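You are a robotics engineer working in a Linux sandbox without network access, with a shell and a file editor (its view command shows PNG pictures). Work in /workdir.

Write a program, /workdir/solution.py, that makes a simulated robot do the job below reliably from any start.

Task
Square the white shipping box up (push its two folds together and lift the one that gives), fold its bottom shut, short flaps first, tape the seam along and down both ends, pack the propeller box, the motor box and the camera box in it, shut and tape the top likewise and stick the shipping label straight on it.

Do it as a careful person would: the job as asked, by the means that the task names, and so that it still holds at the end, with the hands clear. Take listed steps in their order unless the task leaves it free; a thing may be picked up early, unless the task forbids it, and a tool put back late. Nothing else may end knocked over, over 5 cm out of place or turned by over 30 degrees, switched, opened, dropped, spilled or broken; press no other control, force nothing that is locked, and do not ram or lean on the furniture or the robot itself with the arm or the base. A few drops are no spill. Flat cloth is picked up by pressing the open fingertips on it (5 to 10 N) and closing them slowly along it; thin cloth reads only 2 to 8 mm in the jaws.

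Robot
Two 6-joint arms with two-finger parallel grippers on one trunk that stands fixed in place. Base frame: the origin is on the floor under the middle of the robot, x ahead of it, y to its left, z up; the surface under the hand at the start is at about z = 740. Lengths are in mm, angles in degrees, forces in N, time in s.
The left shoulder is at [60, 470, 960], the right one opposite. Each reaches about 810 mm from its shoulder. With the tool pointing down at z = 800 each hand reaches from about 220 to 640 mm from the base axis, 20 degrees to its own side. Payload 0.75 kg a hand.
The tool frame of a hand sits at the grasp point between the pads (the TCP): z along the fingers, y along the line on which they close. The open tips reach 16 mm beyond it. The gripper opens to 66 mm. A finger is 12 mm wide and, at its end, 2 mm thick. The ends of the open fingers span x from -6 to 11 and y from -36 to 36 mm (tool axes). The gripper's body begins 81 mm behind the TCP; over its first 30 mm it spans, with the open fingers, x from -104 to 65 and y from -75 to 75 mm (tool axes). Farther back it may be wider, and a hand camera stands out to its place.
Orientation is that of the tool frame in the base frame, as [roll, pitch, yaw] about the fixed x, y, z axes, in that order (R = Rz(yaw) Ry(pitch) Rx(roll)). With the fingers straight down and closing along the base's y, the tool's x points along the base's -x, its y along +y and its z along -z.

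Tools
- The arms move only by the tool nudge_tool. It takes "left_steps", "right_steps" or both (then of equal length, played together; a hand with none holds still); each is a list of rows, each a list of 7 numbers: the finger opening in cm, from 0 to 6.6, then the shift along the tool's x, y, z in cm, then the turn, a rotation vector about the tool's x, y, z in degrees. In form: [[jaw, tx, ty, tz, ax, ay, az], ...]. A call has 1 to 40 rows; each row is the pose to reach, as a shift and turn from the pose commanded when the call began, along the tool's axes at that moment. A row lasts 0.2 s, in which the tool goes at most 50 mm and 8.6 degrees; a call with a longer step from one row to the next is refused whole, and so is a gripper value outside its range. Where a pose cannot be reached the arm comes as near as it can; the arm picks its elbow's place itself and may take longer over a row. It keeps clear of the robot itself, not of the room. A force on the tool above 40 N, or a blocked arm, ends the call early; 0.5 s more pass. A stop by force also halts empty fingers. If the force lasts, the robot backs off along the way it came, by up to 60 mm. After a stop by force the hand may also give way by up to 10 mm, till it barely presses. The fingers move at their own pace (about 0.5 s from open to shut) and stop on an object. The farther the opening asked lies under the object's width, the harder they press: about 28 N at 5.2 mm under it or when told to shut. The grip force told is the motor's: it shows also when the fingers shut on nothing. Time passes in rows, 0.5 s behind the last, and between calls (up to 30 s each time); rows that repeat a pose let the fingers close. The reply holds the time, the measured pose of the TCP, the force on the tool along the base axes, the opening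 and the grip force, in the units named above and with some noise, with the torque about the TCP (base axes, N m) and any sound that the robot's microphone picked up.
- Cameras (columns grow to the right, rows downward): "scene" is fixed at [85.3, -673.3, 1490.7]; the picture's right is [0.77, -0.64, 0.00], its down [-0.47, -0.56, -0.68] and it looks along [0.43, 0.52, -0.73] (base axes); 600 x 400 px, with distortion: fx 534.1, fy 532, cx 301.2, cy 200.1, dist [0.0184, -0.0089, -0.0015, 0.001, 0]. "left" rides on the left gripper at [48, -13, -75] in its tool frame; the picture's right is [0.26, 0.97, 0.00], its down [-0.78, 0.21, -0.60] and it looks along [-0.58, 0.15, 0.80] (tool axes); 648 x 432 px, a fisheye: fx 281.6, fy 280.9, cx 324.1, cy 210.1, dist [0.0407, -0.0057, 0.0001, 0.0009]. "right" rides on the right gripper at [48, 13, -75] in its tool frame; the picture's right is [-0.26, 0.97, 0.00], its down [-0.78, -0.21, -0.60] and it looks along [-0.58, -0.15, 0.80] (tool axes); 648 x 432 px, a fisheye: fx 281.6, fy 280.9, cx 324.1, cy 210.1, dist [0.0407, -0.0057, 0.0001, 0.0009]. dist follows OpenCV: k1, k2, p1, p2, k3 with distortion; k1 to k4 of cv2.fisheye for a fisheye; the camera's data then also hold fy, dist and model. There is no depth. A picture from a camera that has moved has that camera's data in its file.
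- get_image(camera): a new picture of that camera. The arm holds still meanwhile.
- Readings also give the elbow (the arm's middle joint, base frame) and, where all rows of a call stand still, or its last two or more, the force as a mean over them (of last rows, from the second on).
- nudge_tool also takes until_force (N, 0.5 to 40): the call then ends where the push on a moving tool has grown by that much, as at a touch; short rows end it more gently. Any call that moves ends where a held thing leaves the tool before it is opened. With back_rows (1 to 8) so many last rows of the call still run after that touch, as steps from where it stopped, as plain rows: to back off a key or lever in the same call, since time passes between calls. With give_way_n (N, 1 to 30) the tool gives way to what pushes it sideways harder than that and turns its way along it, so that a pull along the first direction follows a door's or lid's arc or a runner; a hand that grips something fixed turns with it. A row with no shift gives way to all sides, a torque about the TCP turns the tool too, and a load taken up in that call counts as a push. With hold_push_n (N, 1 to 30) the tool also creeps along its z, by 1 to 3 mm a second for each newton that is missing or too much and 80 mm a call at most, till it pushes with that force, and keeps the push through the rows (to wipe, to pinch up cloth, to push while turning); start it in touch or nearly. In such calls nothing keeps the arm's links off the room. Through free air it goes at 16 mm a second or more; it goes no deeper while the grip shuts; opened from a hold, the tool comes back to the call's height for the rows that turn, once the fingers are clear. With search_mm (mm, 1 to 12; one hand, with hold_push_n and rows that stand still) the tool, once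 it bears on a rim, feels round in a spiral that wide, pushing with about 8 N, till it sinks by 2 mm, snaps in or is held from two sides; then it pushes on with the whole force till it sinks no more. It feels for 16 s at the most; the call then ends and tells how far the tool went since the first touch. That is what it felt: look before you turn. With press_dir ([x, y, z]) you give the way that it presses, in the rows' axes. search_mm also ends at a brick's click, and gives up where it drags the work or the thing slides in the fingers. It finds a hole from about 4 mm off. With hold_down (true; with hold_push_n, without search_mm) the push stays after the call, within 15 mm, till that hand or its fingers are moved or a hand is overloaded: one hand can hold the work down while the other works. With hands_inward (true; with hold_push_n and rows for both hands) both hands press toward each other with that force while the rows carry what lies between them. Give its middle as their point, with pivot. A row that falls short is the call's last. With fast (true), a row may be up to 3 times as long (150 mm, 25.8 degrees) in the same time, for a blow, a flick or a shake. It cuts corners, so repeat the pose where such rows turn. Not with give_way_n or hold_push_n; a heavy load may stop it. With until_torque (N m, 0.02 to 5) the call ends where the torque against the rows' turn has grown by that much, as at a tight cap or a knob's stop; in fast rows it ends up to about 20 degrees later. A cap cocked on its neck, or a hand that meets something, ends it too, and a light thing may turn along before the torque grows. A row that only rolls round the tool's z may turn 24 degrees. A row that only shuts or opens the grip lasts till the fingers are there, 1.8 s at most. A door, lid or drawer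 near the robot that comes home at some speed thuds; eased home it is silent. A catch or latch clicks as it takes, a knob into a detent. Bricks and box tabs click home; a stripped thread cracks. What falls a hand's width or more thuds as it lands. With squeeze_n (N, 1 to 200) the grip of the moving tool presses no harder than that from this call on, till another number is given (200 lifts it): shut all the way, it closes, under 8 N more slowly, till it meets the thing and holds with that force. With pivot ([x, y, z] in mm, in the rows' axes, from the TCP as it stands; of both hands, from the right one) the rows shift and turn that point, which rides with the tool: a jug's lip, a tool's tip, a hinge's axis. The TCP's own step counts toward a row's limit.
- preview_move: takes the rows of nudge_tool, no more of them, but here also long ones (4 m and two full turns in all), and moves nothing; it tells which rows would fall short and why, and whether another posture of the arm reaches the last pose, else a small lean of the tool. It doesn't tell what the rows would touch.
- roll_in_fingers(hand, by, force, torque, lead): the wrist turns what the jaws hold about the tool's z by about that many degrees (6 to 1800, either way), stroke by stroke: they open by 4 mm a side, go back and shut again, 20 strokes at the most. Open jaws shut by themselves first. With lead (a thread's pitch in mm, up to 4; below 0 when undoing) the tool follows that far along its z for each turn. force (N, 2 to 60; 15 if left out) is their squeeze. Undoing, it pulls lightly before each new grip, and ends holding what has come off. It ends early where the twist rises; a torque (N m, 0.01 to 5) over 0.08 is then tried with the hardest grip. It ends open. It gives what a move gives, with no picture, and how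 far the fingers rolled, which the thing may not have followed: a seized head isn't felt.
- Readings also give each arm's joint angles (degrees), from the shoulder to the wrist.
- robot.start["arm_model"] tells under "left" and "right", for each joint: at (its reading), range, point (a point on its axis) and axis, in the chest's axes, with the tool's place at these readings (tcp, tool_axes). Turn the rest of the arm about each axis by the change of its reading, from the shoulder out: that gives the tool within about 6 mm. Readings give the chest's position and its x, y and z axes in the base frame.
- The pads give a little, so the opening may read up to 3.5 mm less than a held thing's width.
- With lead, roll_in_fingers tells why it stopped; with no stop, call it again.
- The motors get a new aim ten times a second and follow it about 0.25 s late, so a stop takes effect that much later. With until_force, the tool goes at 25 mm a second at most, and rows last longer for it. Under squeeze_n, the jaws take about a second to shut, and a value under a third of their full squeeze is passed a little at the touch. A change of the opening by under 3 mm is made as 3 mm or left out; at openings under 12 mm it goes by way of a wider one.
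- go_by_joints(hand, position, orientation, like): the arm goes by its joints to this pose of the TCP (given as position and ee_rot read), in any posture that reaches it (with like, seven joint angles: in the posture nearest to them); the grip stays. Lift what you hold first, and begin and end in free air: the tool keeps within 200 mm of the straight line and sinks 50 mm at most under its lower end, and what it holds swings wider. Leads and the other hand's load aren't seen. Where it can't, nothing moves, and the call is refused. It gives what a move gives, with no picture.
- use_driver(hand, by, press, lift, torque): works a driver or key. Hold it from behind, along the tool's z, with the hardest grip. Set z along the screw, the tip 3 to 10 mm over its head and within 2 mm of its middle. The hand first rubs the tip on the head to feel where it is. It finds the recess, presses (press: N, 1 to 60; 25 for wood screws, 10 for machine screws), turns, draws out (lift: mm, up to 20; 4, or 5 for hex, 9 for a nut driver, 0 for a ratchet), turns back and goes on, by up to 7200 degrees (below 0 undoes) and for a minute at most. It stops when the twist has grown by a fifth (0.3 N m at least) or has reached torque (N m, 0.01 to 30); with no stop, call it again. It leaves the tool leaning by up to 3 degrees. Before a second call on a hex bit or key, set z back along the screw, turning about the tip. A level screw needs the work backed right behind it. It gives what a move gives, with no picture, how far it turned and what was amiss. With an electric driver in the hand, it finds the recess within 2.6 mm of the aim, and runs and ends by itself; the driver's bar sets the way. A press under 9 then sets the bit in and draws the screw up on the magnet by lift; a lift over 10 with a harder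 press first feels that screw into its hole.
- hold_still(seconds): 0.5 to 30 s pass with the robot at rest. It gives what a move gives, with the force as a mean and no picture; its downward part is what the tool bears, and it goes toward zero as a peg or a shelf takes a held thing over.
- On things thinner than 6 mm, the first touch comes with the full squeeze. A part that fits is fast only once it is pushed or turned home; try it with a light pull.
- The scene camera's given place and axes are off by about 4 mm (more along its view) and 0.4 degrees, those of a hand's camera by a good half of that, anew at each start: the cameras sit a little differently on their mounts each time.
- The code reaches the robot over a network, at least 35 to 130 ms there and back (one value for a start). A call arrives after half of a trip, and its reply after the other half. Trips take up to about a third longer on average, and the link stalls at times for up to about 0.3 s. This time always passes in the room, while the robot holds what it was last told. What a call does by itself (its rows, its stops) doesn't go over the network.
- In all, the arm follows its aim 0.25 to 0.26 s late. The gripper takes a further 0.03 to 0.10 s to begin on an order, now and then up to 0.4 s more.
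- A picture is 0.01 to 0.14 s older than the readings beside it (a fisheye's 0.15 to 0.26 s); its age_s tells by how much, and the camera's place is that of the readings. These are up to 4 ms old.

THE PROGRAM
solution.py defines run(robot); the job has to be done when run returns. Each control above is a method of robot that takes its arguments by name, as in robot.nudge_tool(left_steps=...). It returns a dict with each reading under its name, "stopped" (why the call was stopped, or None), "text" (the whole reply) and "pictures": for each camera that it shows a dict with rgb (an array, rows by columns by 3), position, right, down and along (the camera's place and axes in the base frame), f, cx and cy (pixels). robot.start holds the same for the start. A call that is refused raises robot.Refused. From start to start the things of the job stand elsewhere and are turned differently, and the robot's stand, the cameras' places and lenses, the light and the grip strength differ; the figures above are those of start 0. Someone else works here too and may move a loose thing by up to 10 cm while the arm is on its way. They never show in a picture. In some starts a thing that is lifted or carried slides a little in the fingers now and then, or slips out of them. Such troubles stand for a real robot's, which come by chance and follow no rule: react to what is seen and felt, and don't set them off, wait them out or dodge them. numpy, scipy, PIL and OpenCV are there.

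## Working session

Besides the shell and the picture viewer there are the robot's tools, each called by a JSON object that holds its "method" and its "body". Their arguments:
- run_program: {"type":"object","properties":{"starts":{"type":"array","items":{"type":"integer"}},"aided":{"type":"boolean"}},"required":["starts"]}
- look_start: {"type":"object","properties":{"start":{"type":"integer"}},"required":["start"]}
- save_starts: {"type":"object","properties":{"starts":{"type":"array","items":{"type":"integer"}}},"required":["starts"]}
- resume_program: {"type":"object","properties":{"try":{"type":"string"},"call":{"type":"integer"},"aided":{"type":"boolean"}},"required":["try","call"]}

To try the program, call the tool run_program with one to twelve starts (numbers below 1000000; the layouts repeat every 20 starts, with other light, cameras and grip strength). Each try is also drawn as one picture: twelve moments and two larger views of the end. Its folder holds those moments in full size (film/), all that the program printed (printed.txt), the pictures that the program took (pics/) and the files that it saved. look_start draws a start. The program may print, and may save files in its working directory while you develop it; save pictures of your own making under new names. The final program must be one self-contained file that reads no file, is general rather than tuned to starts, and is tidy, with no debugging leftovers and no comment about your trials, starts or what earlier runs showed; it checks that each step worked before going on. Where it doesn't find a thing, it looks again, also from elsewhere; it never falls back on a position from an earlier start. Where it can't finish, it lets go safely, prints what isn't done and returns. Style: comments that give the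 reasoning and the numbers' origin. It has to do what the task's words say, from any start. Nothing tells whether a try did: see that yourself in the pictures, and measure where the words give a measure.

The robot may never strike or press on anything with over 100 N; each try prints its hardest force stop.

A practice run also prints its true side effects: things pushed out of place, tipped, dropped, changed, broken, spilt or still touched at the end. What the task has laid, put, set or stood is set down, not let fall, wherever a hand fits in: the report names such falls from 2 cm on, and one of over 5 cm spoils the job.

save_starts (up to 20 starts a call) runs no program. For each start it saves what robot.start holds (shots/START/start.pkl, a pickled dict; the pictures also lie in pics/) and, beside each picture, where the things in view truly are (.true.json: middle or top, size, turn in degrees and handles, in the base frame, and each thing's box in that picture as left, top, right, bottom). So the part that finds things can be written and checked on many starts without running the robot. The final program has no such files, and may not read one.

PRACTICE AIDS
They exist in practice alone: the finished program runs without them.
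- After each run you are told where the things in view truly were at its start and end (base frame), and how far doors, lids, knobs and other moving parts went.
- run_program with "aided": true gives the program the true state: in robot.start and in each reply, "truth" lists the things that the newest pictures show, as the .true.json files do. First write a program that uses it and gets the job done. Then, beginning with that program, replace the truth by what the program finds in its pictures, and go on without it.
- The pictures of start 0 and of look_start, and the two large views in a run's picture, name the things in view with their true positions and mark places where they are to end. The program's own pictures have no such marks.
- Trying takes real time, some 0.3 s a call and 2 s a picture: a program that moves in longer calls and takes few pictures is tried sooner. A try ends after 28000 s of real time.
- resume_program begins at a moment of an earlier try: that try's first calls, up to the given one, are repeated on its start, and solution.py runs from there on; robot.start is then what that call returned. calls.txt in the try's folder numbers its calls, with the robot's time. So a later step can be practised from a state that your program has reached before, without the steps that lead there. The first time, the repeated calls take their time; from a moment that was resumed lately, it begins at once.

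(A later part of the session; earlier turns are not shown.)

```bash
cd /workdir; ls; wc -l final/*.py
```

```text
__pycache__
b.sh
final
final_bak10
out.txt
pics
r.sh
runs
shots
solution.py
src
start0
tools
v
   193 final/1geo.py
   183 final/2bot.py
   253 final/3plan.py
   305 final/4see.py
   231 final/5things.py
   464 final/6acts.py
   170 final/7look.py
   153 final/8plan.py
   266 final/9job.py
  2218 total
```

```bash
cd /workdir; cat final/8plan.py
```

```text
# ---------------------------------------------------------------------------------------------------------------
# Planning. The arms reach little, so each stage of the work has its own place, found by rehearsing it there.
# An order is (space, action, arguments...); the space holds what the action must not touch.

AMPLE, FAIR, SCANT = 16.0, 8.0, -4.0    # room that ends a search; that needs no better place; below which nothing is tried

# The ways in which an action can be done, the plainest first.
WAYS = {
    slide: [((along, *left), right) for along in (0, -45, 45, -90) for left in ((36, -90, 90), (24, -90, 90), (40, -60, 0), (40, -30, 0))
            for right in ((0, 0, 1), (0, 0, -1), (0, -12, 1), (45, 0, 1))],
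    stand_up: [(1,), (-1,)],
    carry: [(slants,) for slants in itertools.product((0, 20, -20), repeat=2)],
    crease: [(slants,) for slants in itertools.product((12, 22, 2), repeat=2)],
    fold: [(swings,) for swings in itertools.product((35, 50, 20), repeat=2)],
    tape: list(itertools.product((55, 45), (0, 25, -25))),
    flip: list(itertools.product((50, 40), (-30, -45, -15))),
    shove: list(itertools.product((0, 90), (50, 40), (-30, -45, 0))),
    flare: [(slants,) for slants in itertools.product((12, 24, 0), repeat=2)],
    stick: [(0,), (-30,), (30,)],
}


class Planner(Looker):
    def __init__(self, robot):
        super().__init__(robot)
        self.handling = self.box

    def best(self, need, space, action, *arguments):
        """The rehearsal of an order's roomiest way, or None if no way has more room than `need`."""
        best = None
        for way in WAYS.get(action, [()]):
            rehearsal = self.rehearse(space, need, action, *arguments, *way)
            if rehearsal.room > need:
                best, need = rehearsal, rehearsal.room + 2
                best.way = way
                if need > AMPLE:
                    break
        return best

    def room(self, need, orders):
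        """The least room that the orders have, or `need` if they have no more than that."""
        least = AMPLE
        for order in orders:
            best = self.best(need, *order)
            if not best:
                return need
            least = min(least, best.room)
        return least

    def do(self, action, thing, *arguments, touching=()):
        best = self.best(SCANT, self.space([thing, *touching]), action, thing, *arguments)
        if not best:
            raise Hindered(f"no room to {action.__name__.replace('_', ' ')} the {thing.name}")
        action(self, thing, *arguments, *best.way)

    def take(self, thing, *how):
        self.handling = thing
        self.do(pick, thing, *how)

    def lay(self, thing, place):
        """A thing that has turned in the fingers may have to be laid down farther from the robot."""
        order = put, thing, thing.holder.hand, inv(thing.in_hand)
        places = (shifted(place, x * X) for x in (0, 30, 60, 90))
        self.do(*order, next((T for T in places if self.best(SCANT, self.space(), *order, T)), place))
        self.handling = self.box

    def cleared(self):
        """The space that the box would have if the wares were out of its way."""
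        return self.space([self.box, *self.wares])

    def room_for(self, work, box, need=-99):
        """The room of the orders that `work` gives for this box. A corner may stand out over the table's edge a little."""
        support = self.inside_mat(box.footing()) + 62
        return min(support, self.room(need, work(box))) if support > need else need

    def site(self, work, model, around, transport, *details):
        """A copy of `model` at the place where `work` has most room and to which `transport` can bring the box.

        A coarse grid is searched from `around` outward, then the best place is improved by random steps.
        """
        space, box = self.cleared(), self.box
        start = self.best(SCANT, space, transport, box, None, *details)
        if not start:
            return None
        # Getting there need be no roomier than setting out.
        allowance = 2 + max(0, AMPLE - start.room)
        best, most, scale = model.at(*around), -60, vec(3, 3, 1)

        def places():
            grid = vec(*itertools.product(range(-6, 7), range(-5, 6), range(-3, 4))) * 9 * scale
            yield from around + grid[np.linalg.norm(grid / scale, axis=1).argsort()]
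            for reach in np.geomspace(8, 1.5, 250):
                yield best.where.value[:3] + reach * scale * self.chance.normal(size=3)

        for place in places():
            there = model.at(*place)
            room = self.room_for(work, there, most + 0.5)
            way = room > most + 0.5 and self.best(most + 0.5 - allowance, space, transport, box, there, *details)
            if way:
                best, most, passable = there, min(room, way.room + allowance), way.room > SCANT
                if most >= AMPLE:
                    break
        return best if most > SCANT and passable else None

    def grasps(self, space, need, ware, hand="left", slants=(22,), offs=(None,), skews=(0,)):
        """The ways (hand, grasp, skew) to pick up the ware with more room than `need`, the roomiest and plainest first."""
        turns = range(0, 360, 90 if ware.size[0] == ware.width else 180)
        ways = [(hand, ware_grasp(ware, turn, slant, off), skew) for skew in skews for off in offs for slant in slants for turn in turns]
        rooms = [min(self.rehearse(space, need, pick, ware, *way).room, AMPLE) for way in ways]
        return [ways[k] for k in np.argsort(np.negative(rooms), kind="stable") if rooms[k] > need]

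    def any_grasps(self, space, ware):
        """A few ways for each hand. Odd grasps are taken only where plain ones have little room."""
        end = (ware.size[0] - 46) / 2
        odd = (0, 22, 40, -20, 55), (0, end, -end)
        for need, variety in (FAIR, ((0, 22, 40), (0,))), (FAIR, odd), (SCANT, (*odd, (0, 20, -20))):
            yield [way for hand in HANDS for way in self.grasps(space, need, ware, hand, *variety)[:3]]

    def clear(self, orders, box):
        """Parks the wares that lie in the way of the orders, or that could not be picked up once the box is like `box`."""
        swept = np.vstack([balls for order in orders for balls in self.best(-np.inf, *order).swept])
        for _ in range(2 * len(self.wares)):
            if not any(self.park(ware, swept, box) for ware in self.wares if not ware.packed):
                return

    def park(self, ware, swept, box):
        """Moves the ware, if need be, to a place on the far left from which it can be packed. Tells whether it did."""
        now, then = self.space([ware]), self.space([ware, self.box], [box])
        low = swept[swept[:, 2] - swept[:, 3] < TABLE + 60]

        def merit(x, y, *_):
            clearance = (np.hypot(low[:, 0] - x, low[:, 1] - y) - low[:, 3]).min(initial=999) - ware.size[0] / 2
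            return min(clearance, AMPLE) + 0.2 * y

        packable = self.grasps(then, 0, ware)
        if packable and Space(ware.blocks()).gap(swept) > FAIR:
            return False
        least = merit(*ware.where.value) + 10 if packable else -np.inf
        spots = [spot for spot in itertools.product(range(230, 520, 20), range(-60, 440, 20)) if self.inside_mat([spot]) > 20]
        spots = sorted((spot for spot in spots if merit(*spot) > least), key=lambda spot: -merit(*spot))
        for ways in self.any_grasps(now, ware):
            for spot, turn in itertools.product(spots if ways else [], range(0, 360, 45)):
                there = ware.at(*spot, turn)
                if self.inside_mat(there.solids()[0][0]) < 0 or now.gap(moved(there.frame(), ware.own_balls)) < 26:
                    continue
                for way in ways:
                    if self.rehearse(now, AMPLE, put, ware, *way[:2], there.frame()).room > AMPLE and self.grasps(then, FAIR, there):
                        self.take(ware, *way)
                        self.lay(ware, there.frame())
                        return True
        return False
```

```bash
cd /workdir; cat final/9job.py
```

```text
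# ---------------------------------------------------------------------------------------------------------------
# The job

CREASED, HALF_SHUT, SHUT, FLARED = 86.0, 45.0, 90.0, -32.0    # where flaps rest after each treatment
SQUARING_PLACE, WORK_PLACE = vec(360, -60, 10), vec(360, -45, 48)    # near these, both arms reach the box best
TRIES = 5


class Job(Planner):
    def __init__(self, robot):
        super().__init__(robot)
        self.outcomes, self.gun_home, self.skew = [], None, None
        self.jams, self.jammed, self.taped, self.labelled = 0, False, set(), False

    def change_box(self, outcomes, action, *arguments):
        """Does something to the box, and looks which of the possible outcomes has come about. Gives the pictures."""
        self.handling, self.outcomes = self.box, [*outcomes, self.box.at()]
        self.do(action, self.box, *arguments)
        return self.look_at_box()

    def look_at_box(self):
        outcomes, self.outcomes = self.outcomes, []
        return self.look(self.box, *outcomes)

    def make_room(self, work, around, transport, *details):
        """Sees to it that `work`, a function of the box that gives orders, has room: moves the box, parks the wares."""
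        box = self.box
        for _ in range(3):
            room = self.room_for(work, box)
            there = room < FAIR and self.site(work, box, around, transport, *details)
            if not there or self.room_for(work, there) < room + 3:
                break
            self.clear([(self.cleared(), transport, box, there, *details), *work(there)], there)
            self.change_box([there], transport, there, *details)
        self.clear(work(box), box)

    def gun_room(self, gun):
        return self.rehearse(self.space([self.gun]), SCANT, pick, gun, "right", GUN_GRASP).room

    def gun_spot(self):
        """The place farthest to the right at which the gun can be taken for taping."""
        for y, x, turn in itertools.product(range(-700, -400, 20), range(400, 600, 20), (10, 0, 20, 30)):
            there = self.gun.at(x, y, turn)
            if self.inside_mat(np.vstack([corners for corners, _ in there.solids()])) > 0 and self.gun_room(there) > AMPLE:
                return there
        return self.gun.at()

    def gun_is_ready(self):
        in_the_way = self.box.stance == "lying" and self.gun.where.value[1] > self.gun_spot().where.value[1] + 60
        return len(self.taped) == 2 or not in_the_way and self.gun_room(self.gun) > 0

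    def gun_is_home(self):
        far, turned = gap(self.gun.frame(), self.gun_home.frame())
        return far < 25 and turned < 12

    def move_gun(self, there):
        self.take(self.gun, "right", PLAIN_GUN_GRASP)
        self.lay(self.gun, there.frame())
        self.look(self.gun)

    def open_box(self):
        box, space = self.box, self.cleared()
        self.make_room(lambda b: [(space, open_up, b), (space, stand_up, b.at(corner=35), None)], box.where.value[:3], slide)
        self.change_box([box.at(corner=corner) for corner in (35, 25, 45, 14)], open_up)

    def stand_box(self):
        box, space = self.box, self.cleared()
        self.make_room(lambda b: [(space, stand_up, b, None)], box.where.value[:3], slide)

        def work(b):
            return [(space, carry, b, b.at(corner=90), 137)]

        there = self.site(work, box.at(corner=box.corner + 10, stance="on flaps"), SQUARING_PLACE, stand_up)
        if not there:
            raise Hindered("no room to stand the box up")
        self.clear([(space, stand_up, box, there), *work(there)], there)
        self.change_box([there, there.at(corner=box.corner), box.at(corner=2)], stand_up, there)

    def square_box(self):
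        # Bent corners spring back by 47 degrees.
        box, space, bend = self.box, self.cleared(), 90 + 47 * np.sign(90 - self.box.corner)
        self.make_room(lambda b: [(space, carry, b, b.at(corner=90), bend)], SQUARING_PLACE, carry, None)
        self.change_box([box.at(corner=90), box.at(corner=80)], carry, box.at(corner=90), bend)

    def shutting(self, box, first=0):
        """The orders that shut the box's upper end, from the `first` on, and the one that gets it away afterwards."""
        space, shut = self.cleared(), box.at(flaps=SHUT)
        return [(space, crease, box, 22), (space, fold, box), (space, tape, box, self.gun),
                (space, flip, shut, None) if box.stance == "on flaps" else (space, shove, shut, None)][first:]

    def crease_short_flaps(self):
        box = self.box
        self.make_room(self.shutting, WORK_PLACE, *((carry, None) if box.flaps.value[:2].max() < 12 else (shove,)))
        outcomes = [box.at(flaps=[*short, *box.flaps.value[2:]]) for short in itertools.product((CREASED, 20), repeat=2)]
        self.change_box(outcomes, crease, max(12, 22 - 5 * self.jams))
        self.jammed = False

    def fold_long_flaps(self):
        box = self.box
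        self.make_room(lambda b: self.shutting(b, 1), box.where.value[:3], shove)
        self.change_box([box.at(flaps=[CREASED, CREASED, *long]) for long in itertools.product((HALF_SHUT, 8), repeat=2)], fold)
        # Long flaps that both stay upright have jammed on short ones that stand too high. Those get a tighter pinch.
        self.jammed = box.flaps.value[2:].max() < 28
        self.jams += self.jammed

    def note_if_taped(self):
        """Only tape keeps the long flaps flat. Both ends are then looked at from straight ahead."""
        box = self.box
        if box.flaps.value[2:].min() > 75:
            track = box.tape_track()
            shots = self.views([box.rim()[:3, 3]] * 2) + self.views(*zip(*[(points.mean(axis=0), heading(-outward)) for points, outward in track[1:]]))
            if min(share(shots, points, TAPE, outward) for points, outward in track) > 0.85:
                self.taped.add(box.stance)

    def tape_seam(self):
        box, gun, place = self.box, self.gun, self.gun.frame()
        self.make_room(lambda b: self.shutting(b, 2), box.where.value[:3], shove)
        self.take(gun, "right", GUN_GRASP)
        self.outcomes = [box.at(flaps=SHUT), box.at()]
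        self.do(tape, box, gun)
        box.flaps.expect(SHUT)
        self.lay(gun, place)
        self.look_at_box()
        self.note_if_taped()

    def turn_over(self):
        box, space = self.box, self.cleared()
        self.make_room(lambda b: self.shutting(b, 3), box.where.value[:3], shove)
        there = self.site(lambda b: [(space, carry, b, None, None)], box.at(stance="on bottom", flaps=0), WORK_PLACE, flip)
        if not there:
            raise Hindered("no room to turn the box over")
        self.clear([(space, flip, box, there)], there)
        self.change_box([there], flip, there)

    def packing(self, box):
        space = self.cleared()
        return [(space, flare, box)] * bool(box.flaps.value[2:].max() > -20) + [(space, stow, box, ware) for ware in self.wares if not ware.packed]

    def flare_long_flaps(self):
        box = self.box
        self.make_room(self.packing, WORK_PLACE, carry, None)
        self.change_box([box.at(flaps=[0, 0, *long]) for long in itertools.product((FLARED, -10), repeat=2)], flare)

    def pack(self, ware):
        self.make_room(self.packing, WORK_PLACE, carry, None)
        grasps = self.grasps(self.space([ware]), SCANT, ware)
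        if not grasps:
            raise Hindered(f"no room to pick up the {ware.name}")
        self.take(ware, *grasps[0])
        self.do(stow, self.box, ware)
        if not self.note_if_packed(ware, [self.shoot("left")]):
            raise Hindered(f"the {ware.name} is not to be seen in the box")
        self.look_at_box()

    def note_if_packed(self, ware, shots):
        """The smallest ware covers 8 percent of the box's floor."""
        ware.packed = share(shots, self.box.floor_points(), ware.shapes[0][1]) > 0.03
        if ware.packed:
            self.things.remove(ware)
        return ware.packed

    def stick_label(self):
        box, label, space = self.box, self.label, self.cleared()
        if not label.holder:
            free = [box, label, self.feeder, *self.wares]
            self.skew = next((skew for skew in (-30, -15, 0, -45) if self.best(FAIR, self.space(free), peel, label, skew)), -30)
            self.make_room(lambda b: [(self.space(free, [b]), peel, label, self.skew), (space, stick, b, label, self.skew)], box.where.value[:3], shove)
            self.handling = label
            self.do(peel, label, self.skew, touching=[self.feeder])
        shots = self.change_box([], stick, label, self.skew)
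        # The label hides the tape on its side of the seam.
        self.labelled = share(shots, apply(box.rim(), [(x, y, CARD) for x in (4, 10) for y in range(-40, 41, 10)]), TAPE) < 0.2
        if self.labelled:
            self.things.remove(label)

    def steps(self):
        """Each step with the test of whether it is done."""
        box, turned = self.box, self.box.stance == "on bottom"
        short, long = box.flaps.value[:2], box.flaps.value[2:]

        def shutting(end, stance, past):
            return [(f"fold the {end}'s short flaps", past or stance in self.taped or short.min() > 70 and not self.jammed, self.crease_short_flaps),
                    (f"fold the {end}'s long flaps", past or stance in self.taped or long.min() > 28, self.fold_long_flaps),
                    (f"tape the {end}", past or stance in self.taped, self.tape_seam)]

        return [("lay the tape gun ready", self.gun_is_ready(), lambda: self.move_gun(self.gun_spot())),
                ("open the flat box", box.stance != "lying" or box.corner > 18, self.open_box),
                ("stand the box bottom up", box.stance != "lying", self.stand_box),
                ("square the box", turned or short.min() > 70 or abs(box.corner - 90) < 4, self.square_box),
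                *shutting("bottom", "on flaps", turned),
                ("turn the box over", turned, self.turn_over),
                ("bend the long top flaps out", turned and (long.max() < -20 or self.wares[-1].packed), self.flare_long_flaps),
                *((f"pack the {ware.name}", ware.packed, functools.partial(self.pack, ware)) for ware in self.wares),
                *((name, turned and done, act) for name, done, act in shutting("top", "on bottom", False)),
                ("stick the label on", self.labelled, self.stick_label),
                ("put the tape gun back", self.gun_is_home(), lambda: self.move_gun(self.gun_home))]

    def let_go(self):
        """Draws both hands back from whatever they touch, and puts back what they hold."""
        for arm in self.arms.values():
            if arm.held and arm.opening < arm.held.width - 8:
                arm.held.set_free()
        self.grip(**{h: min(OPEN, arm.opening + 12) for h, arm in self.arms.items() if not arm.held})
        for h, arm in self.arms.items():
            arm.goal = arm.pose
            if self.space().gap(self.balls(h)) < 10:
                away = shifted(arm.goal, 60 * unit(Z - 0.5 * arm.goal[:3, 2]))
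                if self.rehearse(Space(self.fixed), SCANT, lambda bot: bot.travel(**{h: away})).room > SCANT:
                    self.move(**{h: away}, step=6)
        if self.handling.holder and self.handling is not self.label:
            self.lay(self.handling, self.handling.at().frame())

    def recover(self):
        """After a hindrance: lets go, and looks how far the step has got and where the thing that it handled now is."""
        self.let_go()
        thing, shots = self.handling, self.look_at_box()
        if thing in self.wares and self.box.stance == "on bottom" and self.note_if_packed(thing, shots):
            return
        if thing is not self.box and not thing.holder:
            # The job can go on until the thing is needed again.
            with contextlib.suppress(GiveUp):
                self.look(thing)
        if self.box.stance not in self.taped:
            self.note_if_taped()

    def attempt(self, name, act):
        self.handling = self.box
        for action in (act, self.recover, self.recover):
            try:
                return action()
            except Hindered as why:
                print(f"While trying to {name}: {why}.")
        raise GiveUp(f"could not {name}")

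    def work(self):
        """Always takes the first step that is not done, so that one that has come undone is done again."""
        tries = collections.Counter()
        while True:
            name, act = next(((name, act) for name, done, act in self.steps() if not done), (None, None))
            if not name:
                return
            tries[name] += 1
            if tries[name] > TRIES:
                raise GiveUp(f"could not {name}")
            self.attempt(name, act)

    def run(self):
        try:
            self.take_over(*HANDS)
            self.survey()
            self.gun_home = self.gun.at()
            self.work()
            print("The box is packed, taped and labelled.")
        except (GiveUp, Hindered) as why:
            undone = [name for name, done, _ in self.steps() if not done] if self.gun_home else ["everything"]
            print(f"Giving up: {why}. Not done: {'; '.join(undone)}.")
            with contextlib.suppress(Hindered):
                self.let_go()
        with contextlib.suppress(Hindered):
            self.travel(**REST)


def run(robot):
    Job(robot).run()
```

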